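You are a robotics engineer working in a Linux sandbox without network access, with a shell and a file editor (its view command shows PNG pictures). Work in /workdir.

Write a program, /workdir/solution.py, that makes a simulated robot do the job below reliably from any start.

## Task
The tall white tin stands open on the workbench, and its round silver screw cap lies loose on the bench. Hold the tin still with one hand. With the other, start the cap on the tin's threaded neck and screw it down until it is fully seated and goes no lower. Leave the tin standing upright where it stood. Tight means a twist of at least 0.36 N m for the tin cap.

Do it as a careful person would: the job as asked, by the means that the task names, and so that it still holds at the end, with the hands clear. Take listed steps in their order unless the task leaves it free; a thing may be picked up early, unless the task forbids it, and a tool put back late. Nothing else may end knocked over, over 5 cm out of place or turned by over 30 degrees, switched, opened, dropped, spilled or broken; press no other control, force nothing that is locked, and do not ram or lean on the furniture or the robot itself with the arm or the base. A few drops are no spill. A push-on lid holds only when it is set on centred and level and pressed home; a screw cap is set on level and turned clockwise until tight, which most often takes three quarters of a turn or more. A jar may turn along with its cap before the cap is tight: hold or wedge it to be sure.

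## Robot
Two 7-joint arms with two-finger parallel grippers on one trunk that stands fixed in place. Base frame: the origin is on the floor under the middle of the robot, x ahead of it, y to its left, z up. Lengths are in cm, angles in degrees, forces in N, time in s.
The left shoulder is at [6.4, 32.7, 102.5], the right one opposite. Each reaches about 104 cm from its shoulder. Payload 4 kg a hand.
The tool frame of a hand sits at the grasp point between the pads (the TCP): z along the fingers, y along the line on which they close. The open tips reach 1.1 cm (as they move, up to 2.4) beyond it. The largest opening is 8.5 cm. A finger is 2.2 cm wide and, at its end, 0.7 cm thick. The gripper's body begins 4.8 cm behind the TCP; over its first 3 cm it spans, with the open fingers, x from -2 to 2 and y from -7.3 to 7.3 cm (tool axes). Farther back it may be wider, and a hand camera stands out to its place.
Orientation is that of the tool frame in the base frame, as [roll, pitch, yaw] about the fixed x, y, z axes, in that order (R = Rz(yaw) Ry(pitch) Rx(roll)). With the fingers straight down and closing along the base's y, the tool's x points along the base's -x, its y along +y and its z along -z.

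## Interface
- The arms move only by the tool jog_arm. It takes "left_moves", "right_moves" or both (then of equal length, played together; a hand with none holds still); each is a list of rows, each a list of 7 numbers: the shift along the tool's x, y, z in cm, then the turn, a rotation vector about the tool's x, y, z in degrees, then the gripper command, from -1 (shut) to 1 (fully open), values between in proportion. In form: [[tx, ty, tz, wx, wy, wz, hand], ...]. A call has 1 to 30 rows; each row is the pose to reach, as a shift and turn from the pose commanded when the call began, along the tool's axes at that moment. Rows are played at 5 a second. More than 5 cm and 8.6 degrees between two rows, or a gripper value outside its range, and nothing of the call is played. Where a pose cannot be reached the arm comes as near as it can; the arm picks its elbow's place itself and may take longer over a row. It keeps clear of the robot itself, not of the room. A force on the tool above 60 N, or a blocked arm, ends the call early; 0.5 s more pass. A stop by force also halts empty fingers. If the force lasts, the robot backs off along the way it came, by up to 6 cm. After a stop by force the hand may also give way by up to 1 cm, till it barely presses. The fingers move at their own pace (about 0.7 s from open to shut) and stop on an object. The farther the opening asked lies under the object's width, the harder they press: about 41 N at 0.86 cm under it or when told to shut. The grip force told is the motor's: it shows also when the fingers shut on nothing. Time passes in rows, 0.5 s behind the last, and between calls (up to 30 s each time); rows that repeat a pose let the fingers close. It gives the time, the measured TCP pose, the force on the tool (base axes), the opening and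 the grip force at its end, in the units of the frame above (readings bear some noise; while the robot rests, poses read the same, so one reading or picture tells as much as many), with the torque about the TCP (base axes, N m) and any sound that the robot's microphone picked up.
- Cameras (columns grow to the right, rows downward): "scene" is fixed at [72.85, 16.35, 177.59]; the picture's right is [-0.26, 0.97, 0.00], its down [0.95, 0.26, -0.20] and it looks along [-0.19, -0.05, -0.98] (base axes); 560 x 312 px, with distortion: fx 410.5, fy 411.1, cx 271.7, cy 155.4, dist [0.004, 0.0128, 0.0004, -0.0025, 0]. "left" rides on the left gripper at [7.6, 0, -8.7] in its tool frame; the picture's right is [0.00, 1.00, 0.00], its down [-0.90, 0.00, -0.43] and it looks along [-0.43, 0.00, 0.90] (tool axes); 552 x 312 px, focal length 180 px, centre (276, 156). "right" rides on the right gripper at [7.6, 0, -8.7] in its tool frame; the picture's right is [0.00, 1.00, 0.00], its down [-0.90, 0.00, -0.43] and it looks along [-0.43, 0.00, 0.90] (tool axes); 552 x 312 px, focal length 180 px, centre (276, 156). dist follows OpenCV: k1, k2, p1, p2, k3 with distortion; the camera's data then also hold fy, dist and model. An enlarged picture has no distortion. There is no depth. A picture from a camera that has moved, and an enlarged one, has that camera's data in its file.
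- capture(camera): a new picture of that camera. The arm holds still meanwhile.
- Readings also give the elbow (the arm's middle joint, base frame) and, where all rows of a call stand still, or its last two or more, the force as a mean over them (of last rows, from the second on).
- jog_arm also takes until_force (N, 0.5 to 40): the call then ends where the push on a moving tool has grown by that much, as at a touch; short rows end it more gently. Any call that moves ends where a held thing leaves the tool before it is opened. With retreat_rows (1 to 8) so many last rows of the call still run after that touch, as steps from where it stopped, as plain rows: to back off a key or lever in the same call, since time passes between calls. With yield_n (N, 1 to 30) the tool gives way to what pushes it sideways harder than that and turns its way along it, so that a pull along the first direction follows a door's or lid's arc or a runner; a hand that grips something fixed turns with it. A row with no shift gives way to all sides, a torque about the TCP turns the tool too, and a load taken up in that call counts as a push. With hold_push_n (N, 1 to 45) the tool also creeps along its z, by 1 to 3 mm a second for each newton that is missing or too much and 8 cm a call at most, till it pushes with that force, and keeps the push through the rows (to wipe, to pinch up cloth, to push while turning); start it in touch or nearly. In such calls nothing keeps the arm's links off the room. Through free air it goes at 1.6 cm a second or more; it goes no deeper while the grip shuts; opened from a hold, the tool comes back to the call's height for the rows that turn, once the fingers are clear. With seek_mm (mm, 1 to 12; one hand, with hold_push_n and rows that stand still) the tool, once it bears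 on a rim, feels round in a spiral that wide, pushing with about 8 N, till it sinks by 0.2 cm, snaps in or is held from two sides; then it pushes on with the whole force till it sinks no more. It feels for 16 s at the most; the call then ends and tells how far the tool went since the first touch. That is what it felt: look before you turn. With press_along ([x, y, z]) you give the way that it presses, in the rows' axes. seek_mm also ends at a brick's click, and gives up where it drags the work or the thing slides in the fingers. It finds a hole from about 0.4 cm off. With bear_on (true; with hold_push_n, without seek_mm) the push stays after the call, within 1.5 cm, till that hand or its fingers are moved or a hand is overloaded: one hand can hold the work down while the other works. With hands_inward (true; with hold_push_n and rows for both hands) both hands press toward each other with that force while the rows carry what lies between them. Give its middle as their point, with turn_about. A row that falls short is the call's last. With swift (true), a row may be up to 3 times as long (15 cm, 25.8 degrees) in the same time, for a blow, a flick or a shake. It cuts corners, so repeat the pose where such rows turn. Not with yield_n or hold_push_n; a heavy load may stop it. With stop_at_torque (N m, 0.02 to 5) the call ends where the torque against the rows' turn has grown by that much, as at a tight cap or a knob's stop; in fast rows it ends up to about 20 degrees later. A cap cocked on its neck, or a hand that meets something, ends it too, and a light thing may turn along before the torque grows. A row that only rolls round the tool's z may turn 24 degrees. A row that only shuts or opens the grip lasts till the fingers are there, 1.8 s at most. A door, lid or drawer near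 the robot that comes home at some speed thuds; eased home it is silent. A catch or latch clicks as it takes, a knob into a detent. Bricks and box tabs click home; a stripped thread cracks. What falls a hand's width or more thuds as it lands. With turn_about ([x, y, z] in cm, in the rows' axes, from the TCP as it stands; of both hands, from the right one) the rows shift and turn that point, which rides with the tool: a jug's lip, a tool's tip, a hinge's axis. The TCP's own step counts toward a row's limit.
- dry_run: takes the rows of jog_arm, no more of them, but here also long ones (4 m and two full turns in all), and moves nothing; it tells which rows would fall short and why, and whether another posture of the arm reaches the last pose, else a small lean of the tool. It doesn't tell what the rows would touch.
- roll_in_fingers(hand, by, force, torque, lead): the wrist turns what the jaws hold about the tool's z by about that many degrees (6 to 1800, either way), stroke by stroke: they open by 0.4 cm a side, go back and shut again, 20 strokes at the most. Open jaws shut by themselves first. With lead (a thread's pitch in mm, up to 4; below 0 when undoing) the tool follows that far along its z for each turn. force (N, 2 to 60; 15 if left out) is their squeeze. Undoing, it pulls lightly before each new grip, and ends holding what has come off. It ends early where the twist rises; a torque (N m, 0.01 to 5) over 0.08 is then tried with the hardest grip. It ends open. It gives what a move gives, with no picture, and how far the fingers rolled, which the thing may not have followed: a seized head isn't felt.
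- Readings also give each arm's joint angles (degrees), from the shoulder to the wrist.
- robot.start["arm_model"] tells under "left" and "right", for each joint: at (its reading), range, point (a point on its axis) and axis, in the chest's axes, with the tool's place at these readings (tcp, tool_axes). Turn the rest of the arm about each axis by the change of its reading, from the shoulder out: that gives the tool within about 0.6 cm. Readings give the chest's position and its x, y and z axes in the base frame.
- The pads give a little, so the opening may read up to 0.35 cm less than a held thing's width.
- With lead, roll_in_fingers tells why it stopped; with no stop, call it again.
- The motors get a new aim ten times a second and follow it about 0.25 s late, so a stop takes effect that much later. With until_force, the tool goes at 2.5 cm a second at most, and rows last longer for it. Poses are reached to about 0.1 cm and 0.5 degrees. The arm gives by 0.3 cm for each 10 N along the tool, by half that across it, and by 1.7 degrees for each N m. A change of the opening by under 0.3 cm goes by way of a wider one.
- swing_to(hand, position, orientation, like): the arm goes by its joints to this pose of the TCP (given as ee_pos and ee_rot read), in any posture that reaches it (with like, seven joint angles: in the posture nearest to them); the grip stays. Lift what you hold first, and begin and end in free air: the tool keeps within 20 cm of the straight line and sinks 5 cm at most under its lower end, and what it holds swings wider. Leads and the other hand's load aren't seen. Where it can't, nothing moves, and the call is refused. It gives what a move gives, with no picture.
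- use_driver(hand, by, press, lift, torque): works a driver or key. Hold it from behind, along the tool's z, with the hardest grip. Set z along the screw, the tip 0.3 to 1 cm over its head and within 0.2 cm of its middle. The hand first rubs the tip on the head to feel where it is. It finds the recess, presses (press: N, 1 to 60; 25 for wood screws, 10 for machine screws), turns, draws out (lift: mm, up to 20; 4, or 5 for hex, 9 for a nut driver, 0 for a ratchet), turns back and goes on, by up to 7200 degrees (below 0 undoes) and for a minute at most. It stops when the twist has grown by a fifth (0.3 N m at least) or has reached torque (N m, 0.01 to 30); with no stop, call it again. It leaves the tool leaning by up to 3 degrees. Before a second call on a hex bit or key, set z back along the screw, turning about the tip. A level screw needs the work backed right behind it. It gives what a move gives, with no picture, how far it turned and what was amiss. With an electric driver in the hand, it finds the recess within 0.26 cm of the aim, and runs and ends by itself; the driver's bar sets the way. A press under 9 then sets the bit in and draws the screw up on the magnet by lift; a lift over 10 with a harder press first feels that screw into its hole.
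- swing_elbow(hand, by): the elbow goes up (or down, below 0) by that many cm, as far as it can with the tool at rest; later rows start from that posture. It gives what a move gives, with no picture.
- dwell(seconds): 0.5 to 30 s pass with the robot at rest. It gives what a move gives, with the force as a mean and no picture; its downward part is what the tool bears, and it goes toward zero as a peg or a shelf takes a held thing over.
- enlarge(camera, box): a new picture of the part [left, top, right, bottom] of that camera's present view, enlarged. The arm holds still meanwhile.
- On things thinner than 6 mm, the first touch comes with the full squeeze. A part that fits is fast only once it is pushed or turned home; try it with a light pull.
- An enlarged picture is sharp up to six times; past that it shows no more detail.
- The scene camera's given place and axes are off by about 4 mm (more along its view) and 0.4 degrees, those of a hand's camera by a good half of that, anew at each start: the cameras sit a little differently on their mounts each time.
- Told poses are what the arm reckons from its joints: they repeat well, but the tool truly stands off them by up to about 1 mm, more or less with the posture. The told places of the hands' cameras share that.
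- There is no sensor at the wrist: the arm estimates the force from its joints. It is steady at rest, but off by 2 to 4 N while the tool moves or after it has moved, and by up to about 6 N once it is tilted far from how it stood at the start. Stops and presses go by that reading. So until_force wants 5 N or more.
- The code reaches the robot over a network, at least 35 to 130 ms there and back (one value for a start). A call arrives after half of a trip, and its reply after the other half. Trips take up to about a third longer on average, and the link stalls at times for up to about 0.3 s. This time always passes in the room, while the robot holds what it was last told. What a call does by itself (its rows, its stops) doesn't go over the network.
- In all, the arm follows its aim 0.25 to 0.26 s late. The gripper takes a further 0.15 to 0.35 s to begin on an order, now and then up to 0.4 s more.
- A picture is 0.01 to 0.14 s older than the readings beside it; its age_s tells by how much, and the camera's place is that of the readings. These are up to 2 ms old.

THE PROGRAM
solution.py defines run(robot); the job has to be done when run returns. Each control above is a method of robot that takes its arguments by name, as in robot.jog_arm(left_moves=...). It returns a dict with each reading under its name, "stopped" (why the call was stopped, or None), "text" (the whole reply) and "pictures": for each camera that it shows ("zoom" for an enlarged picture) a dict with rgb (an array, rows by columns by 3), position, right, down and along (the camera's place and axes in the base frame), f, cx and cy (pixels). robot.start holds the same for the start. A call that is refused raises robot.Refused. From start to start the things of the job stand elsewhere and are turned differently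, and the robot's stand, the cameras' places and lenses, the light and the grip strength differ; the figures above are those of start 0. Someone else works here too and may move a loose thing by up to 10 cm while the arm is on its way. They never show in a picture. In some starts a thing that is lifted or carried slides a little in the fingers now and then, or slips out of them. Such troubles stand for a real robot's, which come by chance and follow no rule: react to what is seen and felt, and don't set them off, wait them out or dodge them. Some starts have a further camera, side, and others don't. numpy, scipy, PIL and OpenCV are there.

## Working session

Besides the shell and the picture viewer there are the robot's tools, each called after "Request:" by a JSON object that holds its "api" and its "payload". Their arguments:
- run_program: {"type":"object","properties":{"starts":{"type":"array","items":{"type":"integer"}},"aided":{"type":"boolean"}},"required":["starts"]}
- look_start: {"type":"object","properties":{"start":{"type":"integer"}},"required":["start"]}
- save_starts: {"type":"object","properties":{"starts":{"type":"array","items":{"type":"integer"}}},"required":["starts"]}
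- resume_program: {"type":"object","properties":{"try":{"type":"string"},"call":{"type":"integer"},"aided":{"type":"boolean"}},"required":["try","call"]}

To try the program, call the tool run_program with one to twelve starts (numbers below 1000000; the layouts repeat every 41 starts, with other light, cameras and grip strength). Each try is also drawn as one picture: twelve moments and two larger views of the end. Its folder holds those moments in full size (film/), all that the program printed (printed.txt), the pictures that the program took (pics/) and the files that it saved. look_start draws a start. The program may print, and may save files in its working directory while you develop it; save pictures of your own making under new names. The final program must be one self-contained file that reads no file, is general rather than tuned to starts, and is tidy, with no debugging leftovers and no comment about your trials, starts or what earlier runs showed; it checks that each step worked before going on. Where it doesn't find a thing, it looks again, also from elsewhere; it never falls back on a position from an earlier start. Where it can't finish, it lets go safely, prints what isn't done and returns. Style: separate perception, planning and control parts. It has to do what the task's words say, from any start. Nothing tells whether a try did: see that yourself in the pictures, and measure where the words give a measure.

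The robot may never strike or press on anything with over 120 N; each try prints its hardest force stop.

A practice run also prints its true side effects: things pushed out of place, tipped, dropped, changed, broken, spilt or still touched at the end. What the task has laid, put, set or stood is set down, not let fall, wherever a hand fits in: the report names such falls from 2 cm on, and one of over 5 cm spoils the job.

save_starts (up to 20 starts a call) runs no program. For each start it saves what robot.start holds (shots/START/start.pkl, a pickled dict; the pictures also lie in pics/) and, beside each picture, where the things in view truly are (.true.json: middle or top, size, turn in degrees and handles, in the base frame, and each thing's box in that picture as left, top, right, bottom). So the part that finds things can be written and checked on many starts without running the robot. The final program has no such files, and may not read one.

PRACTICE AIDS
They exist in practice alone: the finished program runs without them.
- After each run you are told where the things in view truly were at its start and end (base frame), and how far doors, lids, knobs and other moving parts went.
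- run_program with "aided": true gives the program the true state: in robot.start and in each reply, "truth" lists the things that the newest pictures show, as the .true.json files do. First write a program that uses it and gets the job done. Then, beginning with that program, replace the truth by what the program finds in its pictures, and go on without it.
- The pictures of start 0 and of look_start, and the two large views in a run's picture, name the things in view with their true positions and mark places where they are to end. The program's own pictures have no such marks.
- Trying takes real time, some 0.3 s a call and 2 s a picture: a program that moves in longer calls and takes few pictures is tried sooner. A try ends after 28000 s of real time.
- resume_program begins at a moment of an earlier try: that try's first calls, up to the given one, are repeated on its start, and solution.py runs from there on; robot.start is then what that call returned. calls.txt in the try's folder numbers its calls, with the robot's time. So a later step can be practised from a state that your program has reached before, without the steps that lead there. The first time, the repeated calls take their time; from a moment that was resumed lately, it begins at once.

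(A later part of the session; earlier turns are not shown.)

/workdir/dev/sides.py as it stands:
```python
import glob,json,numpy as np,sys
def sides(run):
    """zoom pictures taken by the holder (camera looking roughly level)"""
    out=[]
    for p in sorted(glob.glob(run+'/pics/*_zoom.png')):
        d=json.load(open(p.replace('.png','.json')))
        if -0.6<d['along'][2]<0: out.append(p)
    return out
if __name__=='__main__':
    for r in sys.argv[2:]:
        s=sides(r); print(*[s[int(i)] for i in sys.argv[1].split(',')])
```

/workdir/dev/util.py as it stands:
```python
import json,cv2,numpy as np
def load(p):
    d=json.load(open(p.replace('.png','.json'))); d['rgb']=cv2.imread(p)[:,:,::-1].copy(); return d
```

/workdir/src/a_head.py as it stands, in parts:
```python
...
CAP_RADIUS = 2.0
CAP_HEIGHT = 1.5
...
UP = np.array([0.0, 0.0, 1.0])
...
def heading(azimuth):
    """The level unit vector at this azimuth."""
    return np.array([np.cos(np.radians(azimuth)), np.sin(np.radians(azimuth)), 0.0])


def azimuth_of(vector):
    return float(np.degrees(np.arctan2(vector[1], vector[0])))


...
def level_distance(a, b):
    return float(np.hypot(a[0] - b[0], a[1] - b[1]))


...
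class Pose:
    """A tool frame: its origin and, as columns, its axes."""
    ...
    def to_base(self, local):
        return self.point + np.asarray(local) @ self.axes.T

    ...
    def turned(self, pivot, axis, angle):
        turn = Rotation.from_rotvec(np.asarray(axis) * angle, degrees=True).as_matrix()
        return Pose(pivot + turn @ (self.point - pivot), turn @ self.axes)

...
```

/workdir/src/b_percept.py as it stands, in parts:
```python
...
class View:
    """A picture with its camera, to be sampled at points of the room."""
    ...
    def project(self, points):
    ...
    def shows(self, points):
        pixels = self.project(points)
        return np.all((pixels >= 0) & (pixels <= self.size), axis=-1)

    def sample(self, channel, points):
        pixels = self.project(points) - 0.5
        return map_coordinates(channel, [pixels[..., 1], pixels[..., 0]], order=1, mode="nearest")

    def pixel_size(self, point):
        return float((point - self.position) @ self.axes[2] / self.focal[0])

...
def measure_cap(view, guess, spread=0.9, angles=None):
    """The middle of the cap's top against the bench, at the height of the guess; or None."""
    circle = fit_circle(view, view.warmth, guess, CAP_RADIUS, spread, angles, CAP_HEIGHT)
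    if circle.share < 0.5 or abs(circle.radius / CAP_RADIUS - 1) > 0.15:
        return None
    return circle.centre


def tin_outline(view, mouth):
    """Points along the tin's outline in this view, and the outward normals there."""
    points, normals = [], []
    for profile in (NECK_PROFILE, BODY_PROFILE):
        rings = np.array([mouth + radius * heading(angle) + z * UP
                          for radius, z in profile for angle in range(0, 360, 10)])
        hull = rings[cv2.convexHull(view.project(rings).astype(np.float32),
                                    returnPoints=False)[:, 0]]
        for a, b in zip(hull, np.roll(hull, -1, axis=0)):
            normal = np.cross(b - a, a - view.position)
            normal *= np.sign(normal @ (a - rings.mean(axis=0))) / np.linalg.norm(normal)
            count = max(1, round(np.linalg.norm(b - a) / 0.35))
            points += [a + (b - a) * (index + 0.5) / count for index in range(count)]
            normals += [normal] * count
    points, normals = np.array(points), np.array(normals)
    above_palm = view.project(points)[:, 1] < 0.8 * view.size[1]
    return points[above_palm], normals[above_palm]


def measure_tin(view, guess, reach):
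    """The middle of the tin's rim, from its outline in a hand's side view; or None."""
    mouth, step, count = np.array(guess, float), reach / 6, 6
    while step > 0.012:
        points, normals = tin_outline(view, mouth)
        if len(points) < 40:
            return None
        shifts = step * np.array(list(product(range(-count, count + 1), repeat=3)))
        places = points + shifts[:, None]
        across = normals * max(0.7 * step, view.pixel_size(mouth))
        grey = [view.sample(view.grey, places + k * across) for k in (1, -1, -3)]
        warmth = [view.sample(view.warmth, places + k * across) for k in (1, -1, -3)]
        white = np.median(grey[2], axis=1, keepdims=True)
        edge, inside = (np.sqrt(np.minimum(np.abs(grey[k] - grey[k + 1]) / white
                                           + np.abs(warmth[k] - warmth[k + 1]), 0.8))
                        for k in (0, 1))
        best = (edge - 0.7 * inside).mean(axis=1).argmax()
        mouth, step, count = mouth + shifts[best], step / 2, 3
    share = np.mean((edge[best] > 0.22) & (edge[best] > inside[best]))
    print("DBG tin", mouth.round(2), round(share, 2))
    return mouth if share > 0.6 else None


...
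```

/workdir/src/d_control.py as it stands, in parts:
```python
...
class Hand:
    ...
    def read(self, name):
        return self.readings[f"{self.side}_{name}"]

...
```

```bash
cd /workdir && cat > /tmp/side.py <<'EOF'
import sys,json,glob,re,time
sys.path.insert(0,'/workdir/dev')
exec(open('/workdir/src/a_head.py').read()+open('/workdir/src/b_percept.py').read())
from util import load
from sides import sides
exec(open('/tmp/side_fn.py').read())
def draw(p,v,rim,r):
    im=cv2.imread(p)
    if r is not None:
        toward=heading(azimuth_of(v.position-rim)); across=np.cross(UP,toward)
        pose=Pose(rim+r.offset*across+r.height*UP,np.column_stack([toward,across,UP])).turned(rim+r.offset*across+r.height*UP,toward,r.tilt)
        pts=[2*heading(a) for a in range(-80,81,10)]+[2*heading(a)+z*UP for a in(-80,80) for z in (0.4,0.8,1.2)]
        for q in v.project(pose.to_base(np.array(pts))): cv2.circle(im,(int(q[0]),int(q[1])),3,(0,255,0),-1)
    return im
ims=[]
mode=sys.argv[1]
if mode=='t':
  for run in sys.argv[2:]:
    log=json.load(open(run+'/log.json')); P=sides(run)
    for e,p in zip(log,P):
        v=View(load(p)); rim=np.array(e['rim']); t=time.time(); r=measure_cap_side(v,rim)
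        print(p[5:],e['tag'],e.get('u',''),e.get('h',''),e.get('a',''),'| true h %.1f tilt %d |'%(e['truth'][0][0][2]-94.95,e['truth'][0][1]),r and np.round(list(r.__dict__.values()),2),round(time.time()-t,1))
        ims.append(draw(p,v,rim,r))
else:
  for run in sys.argv[2:]:
    rim=np.array([float(x) for x in re.findall(r'DBG tin \[(.*?)\]',open(run+'/printed.txt').read())[-1].split()])
    P=sides(run); out=[]
    for p in [P[0],P[1],P[3],P[-1]]:
        v=View(load(p)); r=measure_cap_side(v,rim); out.append(r and np.round(list(r.__dict__.values()),2).tolist()); ims.append(draw(p,v,rim,r))
    print(run[5:],*out)
ims=[cv2.resize(i,(276,156),interpolation=cv2.INTER_AREA) for i in ims]
while len(ims)%6: ims.append(ims[0]*0)
cv2.imwrite('/tmp/m.png',np.vstack([np.hstack(ims[j:j+6]) for j in range(0,len(ims),6)]))
EOF
cat > /tmp/side_fn.py <<'EOF'
@dataclass
class CapSide:
    offset: float
    height: float
    tilt: float
    score: float

def measure_cap_side(view, rim):
    toward = heading(azimuth_of(view.position - rim))
    across = np.cross(UP, toward)
    blur = 0.06 / view.pixel_size(rim)
    slope_down, slope_across = (np.tanh(np.abs(slope) * blur / 0.12) for slope in np.gradient(view.light))
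    stripes = cv2.GaussianBlur(slope_across, (0, 0), 2 * blur, sigmaY=0.5 * blur)
    edge = np.array([CAP_RADIUS * heading(angle) for angle in range(-75, 76, 6)])
    flanks = np.array([CAP_RADIUS * heading(angle) + z * UP for angle in (-80, 80) for z in np.arange(0.1, 1.3, 0.15)])
    outward = np.outer(np.sign(flanks[:, 1]), [0, 1, 0])

    def score(trials):
        turns = Rotation.from_euler("x", trials[:, 2:], degrees=True).as_matrix()
        def seen(channel, local):
            points = np.einsum("nij,kj->nki", turns, local) + np.insert(trials[:, :2], 0, 0, axis=1)[:, None]
            return view.sample(channel, rim + points @ np.array([toward, across, UP])).mean(axis=1)
        return (seen(stripes, edge + 0.2 * UP) - seen(stripes, edge - 0.15 * UP) + 0.5*seen(lines, edge)
                + 0.5*(seen(stripes, flanks - 0.15*outward) - seen(stripes, flanks + 0.25 * outward)) + 0.5*seen(cols, flanks))

    best, step = np.array([0, 0.2, 0.0]), np.array([0.15, 0.1, 3.0])
    counts = (7, 17, 9)
    for _ in range(4):
        lines = cv2.GaussianBlur(slope_down, (0, 0), max(0.5 * step[1] / view.pixel_size(rim), 0.5))
        cols = cv2.GaussianBlur(slope_across, (0, 0), max(0.5 * step[0] / view.pixel_size(rim), 0.5))
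        trials = best + step * np.array(list(product(*[range(-c, c + 1) for c in counts])))
        scores = score(trials)
        best, step, counts = trials[scores.argmax()], step / 2, (3, 3, 3)
    return CapSide(*best, scores.max())
EOF
python3 /tmp/side.py t runs/013_start5 runs/014_start10
```

```text
013_start5/pics/059_zoom.png hover 0 0 0 | true h 0.8 tilt 3 | [0.17 0.86 2.62 1.54] 0.3
013_start5/pics/063_zoom.png hover 0.4 0.3 6 | true h 1.1 tilt 3 | [0.17 0.85 2.62 1.59] 0.3
013_start5/pics/066_zoom.png hover -0.5 0.3 -8 | true h 1.1 tilt 11 | [-0.24  1.13 -3.38  1.5 ] 0.3
013_start5/pics/068_zoom.png hover 0.7 0.6 -15 | true h 1.5 tilt 18 | [ 0.68  1.14 10.5   1.6 ] 0.3
013_start5/pics/070_zoom.png hover -0.3 0.5 14 | true h 1.3 tilt 11 | [-0.52  1.27 13.88  1.26] 0.3
013_start5/pics/073_zoom.png hover 0 -0.3 2 | true h 0.5 tilt 1 | [  0.51   1.26 -11.25   1.53] 0.3
013_start5/pics/075_zoom.png held   7 | true h -0.2 tilt 4 | [0.15 0.59 0.38 1.42] 0.3
013_start5/pics/080_zoom.png free   7 | true h -0.9 tilt 0 | [ 0.13 -0.14 -4.12  1.2 ] 0.3
013_start5/pics/085_zoom.png lifted    | true h 0.8 tilt 0 | [-0.06 -0.88 -1.12  1.4 ] 0.3
013_start5/pics/090_zoom.png held   -10 | true h -0.0 tilt 10 | [-0.06  0.74 -1.5   1.58] 0.3
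013_start5/pics/095_zoom.png free   -10 | true h -0.7 tilt 21 | [ 0.02 -0.2  15.38  1.19] 0.3
013_start5/pics/099_zoom.png lifted    | true h 1.0 tilt 21 | [ 0.   -0.88 19.5   1.12] 0.3
013_start5/pics/104_zoom.png held   15 | true h -0.8 tilt 7 | [ 0.11  0.8  23.25  1.25] 0.3
013_start5/pics/109_zoom.png free   15 | true h -0.9 tilt 0 | [-0.38 -0.94 -9.75  1.13] 0.3
013_start5/pics/113_zoom.png lifted    | true h 0.8 tilt 0 | [-0.11 -0.9  -2.25  1.34] 0.3
013_start5/pics/118_zoom.png held   -22 | true h -0.5 tilt 22 | [ 0.04  0.72 -0.38  1.61] 0.3
013_start5/pics/123_zoom.png free   -22 | true h -0.7 tilt 22 | [-1.12 -0.95 10.12  0.97] 0.3
013_start5/pics/128_zoom.png lifted    | true h 1.0 tilt 20 | [ 0.02 -1.04 19.12  1.08] 0.3
014_start10/pics/059_zoom.png hover 0 0 0 | true h 0.8 tilt 0 | [-0.08  0.82  0.    1.69] 0.3
014_start10/pics/063_zoom.png hover 0.4 0.3 6 | true h 1.1 tilt 6 | [-0.08  0.81 -0.38  1.69] 0.3
014_start10/pics/066_zoom.png hover -0.5 0.3 -8 | true h 1.1 tilt 8 | [-0.43  1.1  -6.75  1.73] 0.3
014_start10/pics/068_zoom.png hover 0.7 0.6 -15 | true h 1.2 tilt 14 | [0.51 1.12 8.25 1.69] 0.3
014_start10/pics/076_zoom.png hover -0.3 0.5 14 | true h 1.2 tilt 14 | [-0.47  1.26 13.12  1.48] 0.3
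014_start10/pics/079_zoom.png hover 0 -0.3 2 | true h 0.5 tilt 2 | [  0.32   1.22 -13.5    1.61] 0.3
014_start10/pics/081_zoom.png held   7 | true h -0.7 tilt 7 | [ 0.    0.5  -1.12  1.7 ] 0.3
014_start10/pics/086_zoom.png free   7 | true h -0.9 tilt 0 | [-0.04 -0.7  -6.38  1.5 ] 0.3
014_start10/pics/091_zoom.png lifted    | true h 0.8 tilt 0 | [ 0.02 -0.85  0.38  1.48] 0.3
014_start10/pics/096_zoom.png held   -10 | true h -0.7 tilt 10 | [0.06 0.79 0.   1.67] 0.3
014_start10/pics/101_zoom.png free   -10 | true h -0.9 tilt 0 | [-0.08 -0.64  9.38  1.39] 0.3
014_start10/pics/106_zoom.png lifted    | true h 0.8 tilt 0 | [-0.02 -0.88 -0.75  1.51] 0.3
014_start10/pics/110_zoom.png held   15 | true h -0.5 tilt 15 | [0.02 0.78 0.   1.71] 0.3
014_start10/pics/115_zoom.png free   15 | true h -0.9 tilt 0 | [  0.02  -0.48 -13.5    1.5 ] 0.3
014_start10/pics/120_zoom.png lifted    | true h 0.8 tilt 0 | [ 0.04 -0.84  0.    1.49] 0.3
```

View /tmp/m.png

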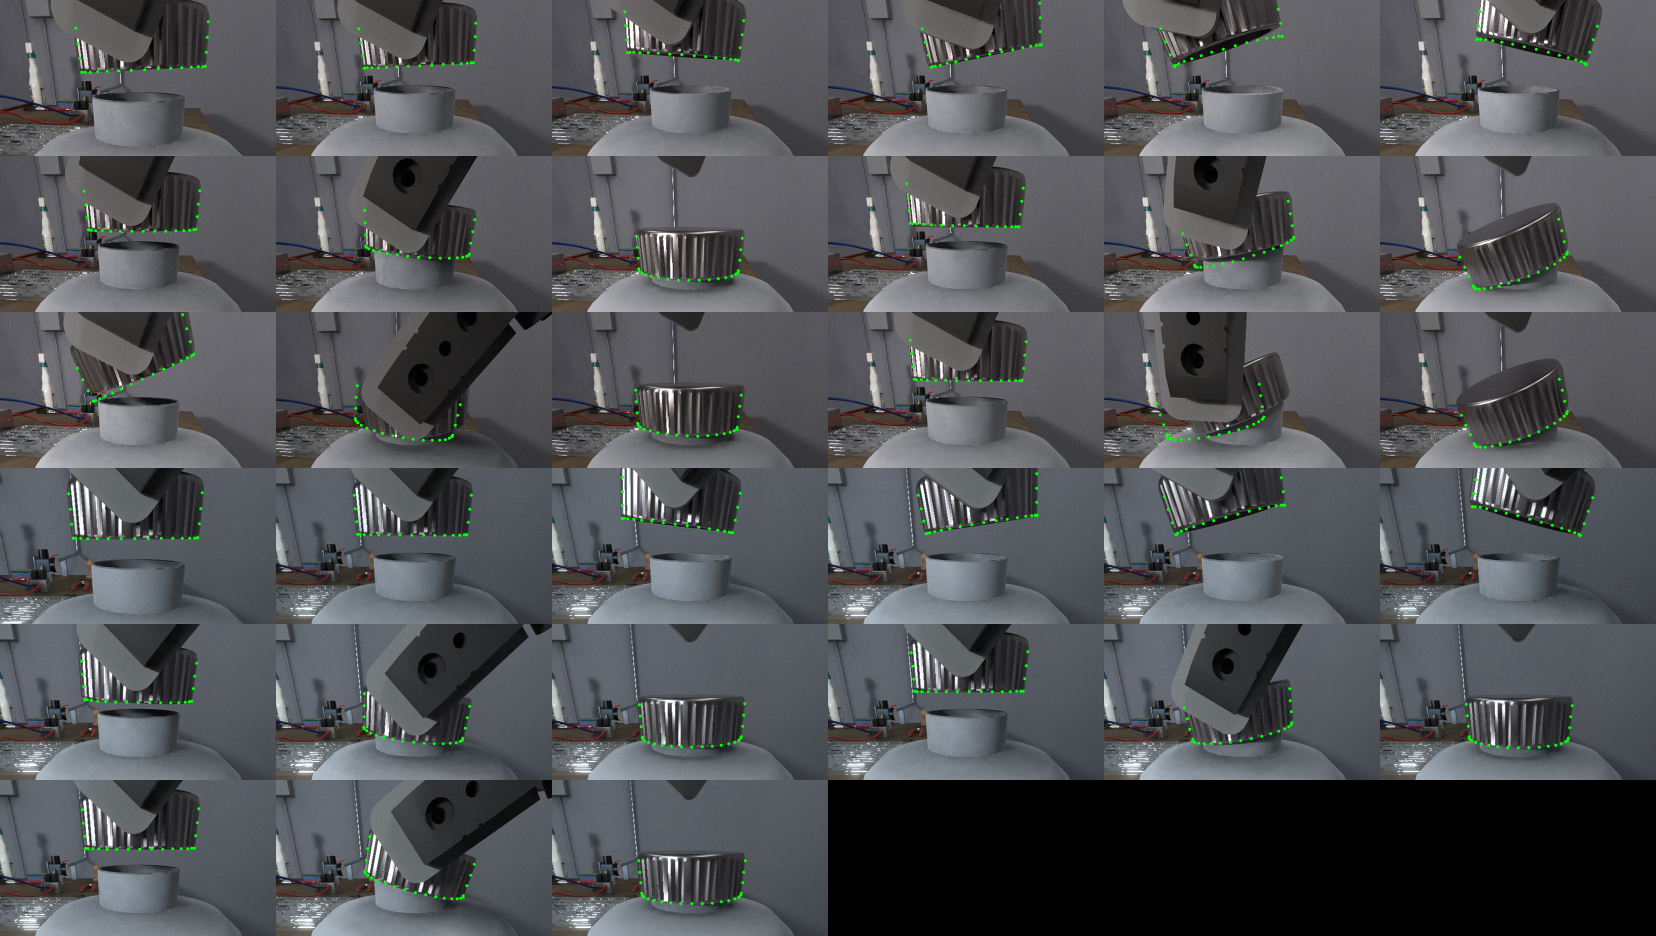

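```bash
cd /workdir && python3 /tmp/side.py r runs/011_start{1,2,3,4,5,7,8,9,10,11,12}
cat > /tmp/ring.py <<'EOF'
import sys,json,glob,re
sys.path.insert(0,'/workdir/dev')
exec(open('/workdir/src/a_head.py').read()+open('/workdir/src/b_percept.py').read())
from util import load
def stat(v,top):
    radii=np.arange(1.0,1.86,0.02)
    rays=np.array([heading(a) for a in range(0,360,6)])
    prof=v.sample(v.light,top+rays[:,None]*radii[:,None])
    curve=np.abs(gaussian_filter1d(prof,1.5,axis=1,order=2,mode='nearest'))
    slope=np.abs(gaussian_filter1d(prof,1.5,axis=1,order=1,mode='nearest'))
    band=(radii>1.53)&(radii<1.73); inner=(radii>1.1)&(radii<1.3)
    return [round(float(np.median(c[:,band].max(1))/np.median(c[:,inner].max(1))),2) for c in (slope,curve)],round(float(np.median(slope[:,band].max(1))),4), radii[np.median(curve,0).argmax()].round(2)
for run in glob.glob('runs/011_*'):
    txt=open(run+'/printed.txt').read(); cap=np.array([float(x) for x in re.findall(r'cap low \[(.*?)\]',txt)[0].split()]); cap[2]=79.5
    for p in sorted(glob.glob(run+'/pics/*_zoom.png')):
        v=View(load(p))
        if level_distance(v.position,cap)<6 and 94<v.position[2]<102:
            top=measure_cap(v,cap); print(p[5:],top is not None and stat(v,top))
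for n in ('064','068','071'):
    v=View(load(f'runs/012_start6/pics/{n}_zoom.png')); top=measure_cap(v,np.array([75.8,-11.5,79.5])); print('down',top,top is not None and stat(v,top))
EOF
python3 /tmp/ring.py
```

```text
011_start1 [0.04, 1.46, 0.0, 1.04] [-0.09, 0.88, -0.75, 1.74] [-0.08, -0.9, -3.75, 1.35] [-0.06, -1.15, -7.5, 1.56]
011_start2 [0.0, 1.66, -0.75, 1.02] [0.04, 0.91, -1.88, 1.68] [-0.02, -0.9, -4.88, 1.2] [0.08, -1.23, -7.5, 1.52]
011_start3 [-0.75, 1.35, 10.12, 0.85] [-0.15, 0.92, 0.38, 1.76] [0.0, -0.91, 0.0, 1.29] [0.11, -1.34, 0.0, 1.52]
011_start4 [0.0, 1.58, 4.5, 1.05] [-0.06, 0.94, -0.38, 1.68] [0.08, -0.94, -3.75, 1.15] [0.22, -1.3, -2.62, 1.45]
011_start5 [1.35, 1.69, -1.88, 1.11] [0.19, 0.86, 2.62, 1.53] [-0.11, -0.98, -6.0, 1.17] [0.0, -1.24, -8.25, 1.37]
011_start7 [0.11, 1.52, 3.75, 1.06] [-0.04, 0.96, -1.5, 1.58] [-0.04, -0.86, -0.38, 1.19] [-0.13, -1.13, -7.5, 1.41]
011_start8 [0.02, 1.71, -3.38, 1.01] [0.04, 0.9, 0.0, 1.62] [0.04, -0.91, -2.25, 1.2] [0.11, -1.2, -4.5, 1.43]
011_start9 [-0.17, 1.52, 1.88, 1.0] [0.34, 0.94, 4.5, 1.7] [0.02, -0.84, -5.25, 1.18] [0.06, -1.18, -7.88, 1.42]
011_start10 [0.08, 1.48, 6.75, 1.04] [-0.06, 0.84, 0.0, 1.69] [-0.08, -0.94, -3.75, 1.07] [0.11, -1.26, -5.62, 1.46]
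011_start11 [0.04, 1.51, 4.5, 0.89] [-0.06, 0.84, 0.38, 1.75] [0.15, -0.86, 0.38, 1.22] [0.22, -1.39, -0.38, 1.46]
011_start12 [0.71, 1.54, 4.5, 1.12] [-0.02, 0.86, 0.0, 1.79] [-1.09, -0.82, -10.88, 1.26] [0.13, -1.39, -2.25, 1.5]
011_start3/pics/040_zoom.png ([1.36, 0.99], 0.0127, np.float64(1.64))
011_start8/pics/039_zoom.png ([1.44, 1.16], 0.0133, np.float64(1.86))
011_start6/pics/040_zoom.png ([2.97, 1.93], 0.0114, np.float64(1.86))
011_start7/pics/041_zoom.png ([1.85, 1.3], 0.0133, np.float64(1.86))
011_start11/pics/039_zoom.png ([1.59, 1.1], 0.012, np.float64(1.84))
011_start1/pics/040_zoom.png ([1.2, 1.17], 0.0129, np.float64(1.76))
011_start5/pics/040_zoom.png ([2.46, 1.7], 0.0262, np.float64(1.84))
011_start4/pics/042_zoom.png ([2.07, 1.37], 0.0128, np.float64(1.78))
011_start10/pics/040_zoom.png ([2.03, 1.58], 0.008, np.float64(1.86))
011_start2/pics/040_zoom.png ([1.91, 1.27], 0.0106, np.float64(1.86))
011_start12/pics/039_zoom.png ([1.53, 1.32], 0.0128, np.float64(1.86))
011_start9/pics/039_zoom.png ([1.19, 1.15], 0.0113, np.float64(1.7))
down [ 75.83245597 -11.21956344  79.5       ] ([6.49, 5.93], 0.0465, np.float64(1.66))
down [ 75.86389637 -11.21840555  79.5       ] ([12.63, 13.57], 0.2139, np.float64(1.64))
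down [ 75.8485709  -11.26350529  79.5       ] ([6.63, 9.58], 0.0543, np.float64(1.66))
```

```bash
cd /workdir && python3 - <<'EOF'
s=open('/tmp/ring.py').read()
a=s.index('def stat'); b=s.index('for run')
s=s[:a]+'''def stat(v,top):
    radii=np.arange(1.0,1.8,0.02)
    rays=np.array([heading(a) for a in range(0,360,2)])
    prof=v.sample(v.light,top+rays[:,None]*radii[:,None])
    prof=gaussian_filter1d(prof,3.0,axis=0,mode='wrap')
    curve=np.abs(gaussian_filter1d(prof,1.5,axis=1,order=2,mode='nearest'))
    band=(radii>1.53)&(radii<1.73); inner=(radii>1.1)&(radii<1.3)
    return round(float(np.median(curve[:,band].max(1))/np.median(curve[:,inner].max(1))),2),round(float(np.median(curve[:,band].max(1)))*1000,1)
'''+s[b:]
open('/tmp/ring.py','w').write(s)
EOF
python3 /tmp/ring.py | cut -c1-90
cat > /tmp/side_fn.py <<'EOF'
@dataclass
class CapSide:
    offset: float
    height: float
    tilt: float
    score: float
    knurl: float

def measure_cap_side(view, rim):
    toward = heading(azimuth_of(view.position - rim))
    frame = np.array([toward, np.cross(UP, toward), UP])
    per_mm = 0.1 / view.pixel_size(rim)
    smooth = cv2.GaussianBlur(view.light, (0, 0), 0.2 * per_mm)
    level_edges, upright_edges = (np.tanh(np.abs(slope) * per_mm / 0.25) for slope in np.gradient(smooth))
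    knurl = cv2.GaussianBlur(upright_edges, (0, 0), 1.2 * per_mm, sigmaY=0.3 * per_mm)
    foot = np.array([CAP_RADIUS * heading(angle) for angle in range(-72, 73, 6)])
    top = foot + (CAP_HEIGHT - 0.08) * UP
    flanks = np.array([CAP_RADIUS * heading(angle) + z * UP for angle in (-80, 80) for z in np.arange(0.1, 1.4, 0.15)])
    outward = 0.2 * np.outer(np.sign(flanks[:, 1]), [0, 1, 0])

    def seen(channel, local):
        turns = Rotation.from_euler("x", trials[:, 2:], degrees=True).as_matrix()
        points = np.einsum("nij,kj->nki", turns, local) + np.insert(trials[:, :2], 0, 0, axis=1)[:, None]
        points = rim + points @ frame
        return (view.sample(channel, points) * view.shows(points)).mean(axis=1)

    best, step, counts = np.array([0, 0.0, 0.0]), np.array([0.15, 0.1, 3.0]), (7, 15, 9)
    for _ in range(4):
        trials = best + step * np.array(list(product(*[range(-c, c + 1) for c in counts])))
        across, along = (cv2.GaussianBlur(edges, (0, 0), 5 * size * per_mm) for edges, size in zip((upright_edges, level_edges), step))
        scores = (seen(knurl, foot + 0.2 * UP) - seen(knurl, foot - 0.15 * UP)
                  + seen(knurl, top - 0.2 * UP) - seen(knurl, top + 0.15 * UP)
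                  + 0.5 * (seen(along, foot) + seen(along, top) + seen(across, flanks)
                           + seen(knurl, flanks - outward) - seen(knurl, flanks + outward)))
        best, step, counts = trials[scores.argmax()], step / 2, (3, 3, 3)
    return CapSide(*best, scores.max(), seen(knurl, foot + 0.2 * UP)[scores.argmax()])
EOF
sed -i 's/for e,p in zip(log,P)/for e,p in zip(log,P[1:])/' /tmp/side.py
python3 /tmp/side.py r runs/011_start{1,2,3,4,5,7,8,9,10,11,12}; python3 /tmp/side.py t runs/013_start5 runs/014_start10 | cut -d' ' -f2-
```

```text
011_start3/pics/040_zoom.png (1.1, 2.9)
011_start8/pics/039_zoom.png (1.28, 3.2)
011_start6/pics/040_zoom.png (2.04, 2.6)
011_start7/pics/041_zoom.png (1.47, 3.1)
011_start11/pics/039_zoom.png (1.45, 3.1)
011_start1/pics/040_zoom.png (1.14, 3.4)
011_start5/pics/040_zoom.png (1.94, 4.4)
011_start4/pics/042_zoom.png (1.36, 2.2)
011_start10/pics/040_zoom.png (1.98, 2.2)
011_start2/pics/040_zoom.png (1.83, 3.0)
011_start12/pics/039_zoom.png (1.7, 2.7)
011_start9/pics/039_zoom.png (1.03, 2.6)
down [ 75.83245597 -11.21956344  79.5       ] (6.25, 16.2)
down [ 75.86389637 -11.21840555  79.5       ] (22.33, 63.4)
down [ 75.8485709  -11.26350529  79.5       ] (13.32, 20.3)
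011_start1 [0.09, 1.32, 4.5, 1.01, 0.4] [-0.06, 0.86, -0.38, 2.35, 0.69] [-0.04, -0.84, -0.75, 2.17, 0.66] [0.06, -1.11, 0.38, 2.32, 0.64]
011_start2 [0.15, 1.44, 10.5, 0.98, 0.39] [0.08, 0.9, -1.5, 2.23, 0.65] [-0.04, -0.85, -1.12, 2.07, 0.67] [0.21, -1.15, -0.38, 2.34, 0.63]
011_start3 [-0.45, -1.11, -3.75, 0.81, 0.17] [-0.17, 0.94, -0.38, 2.42, 0.65] [0.0, -0.91, -0.38, 2.12, 0.67] [0.13, -1.14, 1.12, 2.48, 0.67]
011_start4 [0.04, 1.45, 9.38, 1.0, 0.41] [0.0, 0.95, 0.0, 2.32, 0.68] [-1.16, -0.85, -1.88, 1.9, 0.55] [0.26, -1.1, 0.38, 2.23, 0.61]
011_start5 [-0.24, -1.04, -7.12, 1.05, 0.25] [0.19, 0.86, 3.0, 2.03, 0.69] [-0.04, -0.91, -2.62, 1.9, 0.63] [0.08, -1.16, -0.75, 2.15, 0.65]
011_start7 [0.13, 1.39, 7.5, 1.03, 0.43] [-0.02, 0.9, 0.38, 2.32, 0.68] [0.06, -0.88, -0.38, 1.97, 0.67] [-0.04, -1.09, 0.38, 2.17, 0.62]
011_start8 [0.17, 1.4, 10.12, 0.99, 0.42] [0.04, 0.9, 0.0, 2.37, 0.68] [-0.09, -0.9, -3.75, 2.03, 0.67] [0.17, -1.13, 0.75, 2.34, 0.67]
011_start9 [-0.11, 1.36, 6.75, 0.98, 0.42] [0.32, 0.94, 4.5, 2.35, 0.67] [-0.02, -0.86, -4.12, 1.93, 0.63] [0.19, -1.11, 0.38, 2.39, 0.62]
011_start10 [0.06, 1.45, 10.12, 1.02, 0.42] [-0.02, 0.84, 0.0, 2.37, 0.7] [-1.29, -0.96, -5.25, 1.73, 0.57] [0.17, -1.15, 0.0, 2.37, 0.67]
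011_start11 [-0.51, -1.31, -3.0, 0.93, 0.19] [-0.04, 0.84, 0.75, 2.5, 0.68] [0.17, -0.88, 0.38, 2.03, 0.69] [0.22, -1.19, -0.75, 2.42, 0.64]
011_start12 [-0.92, -1.11, -11.25, 1.13, 0.25] [0.0, 0.85, -0.38, 2.43, 0.66] [-0.56, -0.91, -6.0, 1.95, 0.6] [0.15, -1.2, 0.38, 2.22, 0.63]
hover 0 0 0 | true h 0.8 tilt 3 | [0.17 0.85 2.62 2.05 0.69] 0.6
hover 0.4 0.3 6 | true h 1.1 tilt 3 | [-0.19  1.14 -3.    1.93  0.67] 0.5
hover -0.5 0.3 -8 | true h 1.1 tilt 11 | [0.56 1.08 9.75 1.73 0.64] 0.5
hover 0.7 0.6 -15 | true h 1.5 tilt 18 | [-0.51  1.25 16.12  1.21  0.59] 0.6
hover -0.3 0.5 14 | true h 1.3 tilt 11 | [  0.54   1.26 -10.12   1.69   0.67] 0.6
hover 0 -0.3 2 | true h 0.5 tilt 1 | [0.17 0.59 0.75 1.8  0.68] 0.5
held   7 | true h -0.2 tilt 4 | [ 0.13 -0.11 -3.38  1.57  0.65] 0.5
free   7 | true h -0.9 tilt 0 | [-0.04 -0.86  0.    2.32  0.68] 0.5
lifted    | true h 0.8 tilt 0 | [ 0.04  0.74 -1.12  1.85  0.69] 0.6
held   -10 | true h -0.0 tilt 10 | [ 0.   -0.06 10.88  1.53  0.62] 0.6
free   -10 | true h -0.7 tilt 21 | [ 2.000e-02 -8.500e-01  2.062e+01  1.670e+00  5.000e-01] 0.6
lifted    | true h 1.0 tilt 21 | [ 0.11  0.79 23.25  1.55  0.61] 0.6
held   15 | true h -0.8 tilt 7 | [-0.06 -0.89 -1.5   1.24  0.51] 0.7
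free   15 | true h -0.9 tilt 0 | [ 0.06 -0.89  0.38  2.25  0.65] 0.7
lifted    | true h 0.8 tilt 0 | [0.04 0.74 0.   1.97 0.68] 0.7
held   -22 | true h -0.5 tilt 22 | [-0.04 -0.49 22.5   1.33  0.53] 0.6
free   -22 | true h -0.7 tilt 22 | [-0.17 -1.1  20.25  1.64  0.45] 0.6
lifted    | true h 1.0 tilt 20 | [ 0.06  0.75 17.62  1.61  0.58] 0.6
hover 0 0 0 | true h 0.8 tilt 0 | [-0.04  0.84 -1.5   2.28  0.71] 0.6
hover 0.4 0.3 6 | true h 1.1 tilt 6 | [-0.43  1.11 -6.38  2.33  0.69] 0.6
hover -0.5 0.3 -8 | true h 1.1 tilt 8 | [0.51 1.09 7.88 2.21 0.67] 0.6
hover 0.7 0.6 -15 | true h 1.2 tilt 14 | [-0.52  1.09  7.88  1.65  0.51] 0.6
hover -0.3 0.5 14 | true h 1.2 tilt 14 | [  0.32   1.21 -12.75   1.89   0.71] 0.6
hover 0 -0.3 2 | true h 0.5 tilt 2 | [ 0.    0.49 -1.5   2.21  0.72] 0.6
held   7 | true h -0.7 tilt 7 | [ 0.04 -0.71 -5.62  1.79  0.7 ] 0.6
free   7 | true h -0.9 tilt 0 | [-0.04 -0.84  0.75  2.39  0.69] 0.6
lifted    | true h 0.8 tilt 0 | [0.09 0.78 0.   2.19 0.68] 0.6
held   -10 | true h -0.7 tilt 10 | [ 0.04 -0.69 14.25  1.57  0.55] 0.7
free   -10 | true h -0.9 tilt 0 | [ 0.   -0.84  0.75  2.4   0.69] 0.7
lifted    | true h 0.8 tilt 0 | [0.06 0.76 0.   2.21 0.67] 0.7
held   15 | true h -0.5 tilt 15 | [  0.02  -0.49 -13.5    1.96   0.69] 0.6
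free   15 | true h -0.9 tilt 0 | [ 0.02 -0.82  0.    2.39  0.68] 0.6
lifted    | true h 0.8 tilt 0 | [ 0.    0.82 -1.5   2.17  0.67] 0.6
```

```bash
cd /workdir && cat > /tmp/tin.py <<'EOF'
import sys,json,glob,re,io,contextlib
sys.path.insert(0,'/workdir/dev')
src=open('/workdir/src/b_percept.py').read().replace('    print("DBG tin", mouth.round(2), round(share, 2))\n    return mouth if share > 0.6 else None','    return mouth, share')
src=src.replace("    above_palm = view.project(points)[:, 1] < 0.8 * view.size[1]\n","    above_palm = (view.project(points)[:, 1] < 0.8 * view.size[1]) if view.focal[0]<250 else view.shows(points)\n")
exec(open('/workdir/src/a_head.py').read()+src)
from util import load
from sides import sides
rng=np.random.default_rng(0)
for run in sorted(glob.glob('runs/011_*')):
    if run.endswith('t6'): continue
    rims=[np.array([float(x) for x in m.split()]) for m in re.findall(r'DBG tin \[(.*?)\]',open(run+'/printed.txt').read())]
    L=sorted(glob.glob(run+'/pics/*_left.png'))[1:5]
    out=[]
    for p,rim,reach in zip(L,rims,(4.5,1.2,0.8,0.8)):
        v=View(load(p)); good=measure_tin(v,rim,reach); bad=[]
        for k in range(4):
            d=reach+rng.uniform(0.8,3.5) if k%2 else rng.uniform(reach+1,10)
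            r=measure_tin(v,rim+d*heading(rng.uniform(0,360)),reach)
            if r is not None and np.linalg.norm(r[0]-rim)>0.5: bad.append((round(r[1],2),round(float(np.linalg.norm(r[0]-rim)),1)))
        out.append('%.2f/%s'%(good[1],tuple(map(float,max(bad))) if bad else '-'))
    z=measure_tin(View(load(sides(run)[0])),rims[3],0.4)
    print(run[9:],*out,'zoom',z and ((z[0]-rims[3]).round(2),round(z[1],2)),flush=True)
EOF
python3 /tmp/tin.py
```

```text
start1 0.88/(0.55, 3.7) 0.83/(0.42, 3.2) 0.73/(0.46, 0.8) 0.63/(0.37, 3.6) zoom (array([-0.12,  0.13,  0.02]), np.float64(0.58))
start10 0.87/(0.56, 3.1) 0.84/(0.42, 5.7) 0.79/(0.48, 4.9) 0.68/(0.39, 4.9) zoom (array([-0.1 ,  0.12,  0.03]), np.float64(0.6))
start11 0.84/(0.65, 3.4) 0.84/(0.34, 7.3) 0.74/(0.45, 2.0) 0.68/(0.4, 4.0) zoom (array([-0.15,  0.18, -0.02]), np.float64(0.58))
start12 0.86/(0.57, 8.7) 0.86/(0.5, 2.7) 0.80/(0.37, 9.9) 0.68/(0.32, 4.5) zoom (array([ 0.3 , -0.28, -0.07]), np.float64(0.45))
start2 0.85/(0.24, 6.7) 0.83/(0.37, 5.2) 0.77/(0.55, 1.4) 0.69/(0.57, 9.2) zoom (array([-0.12,  0.13,  0.05]), np.float64(0.58))
start3 0.83/(0.51, 10.8) 0.84/(0.39, 3.7) 0.71/(0.38, 8.6) 0.68/(0.5, 8.5) zoom (array([-0.15,  0.25,  0.02]), np.float64(0.49))
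start4 0.88/(0.62, 10.8) 0.86/(0.39, 2.9) 0.78/(0.42, 1.5) 0.70/(0.63, 9.7) zoom (array([-0.15,  0.15,  0.03]), np.float64(0.61))
start5 0.87/(0.54, 11.9) 0.85/(0.52, 2.4) 0.80/(0.36, 3.6) 0.72/(0.44, 1.1) zoom (array([-0.02,  0.08, -0.02]), np.float64(0.62))
start7 0.85/(0.66, 3.9) 0.85/(0.47, 4.0) 0.79/(0.46, 3.4) 0.70/(0.37, 1.7) zoom (array([-0.15,  0.17,  0.03]), np.float64(0.57))
start8 0.86/(0.63, 10.6) 0.84/(0.66, 0.6) 0.77/(0.47, 1.0) 0.68/(0.49, 8.5) zoom (array([-0.12,  0.13,  0.03]), np.float64(0.6))
start9 0.89/(0.56, 9.9) 0.87/(0.43, 7.9) 0.82/(0.54, 0.8) 0.68/(0.41, 5.3) zoom (array([-0.12,  0.13,  0.02]), np.float64(0.61))
```

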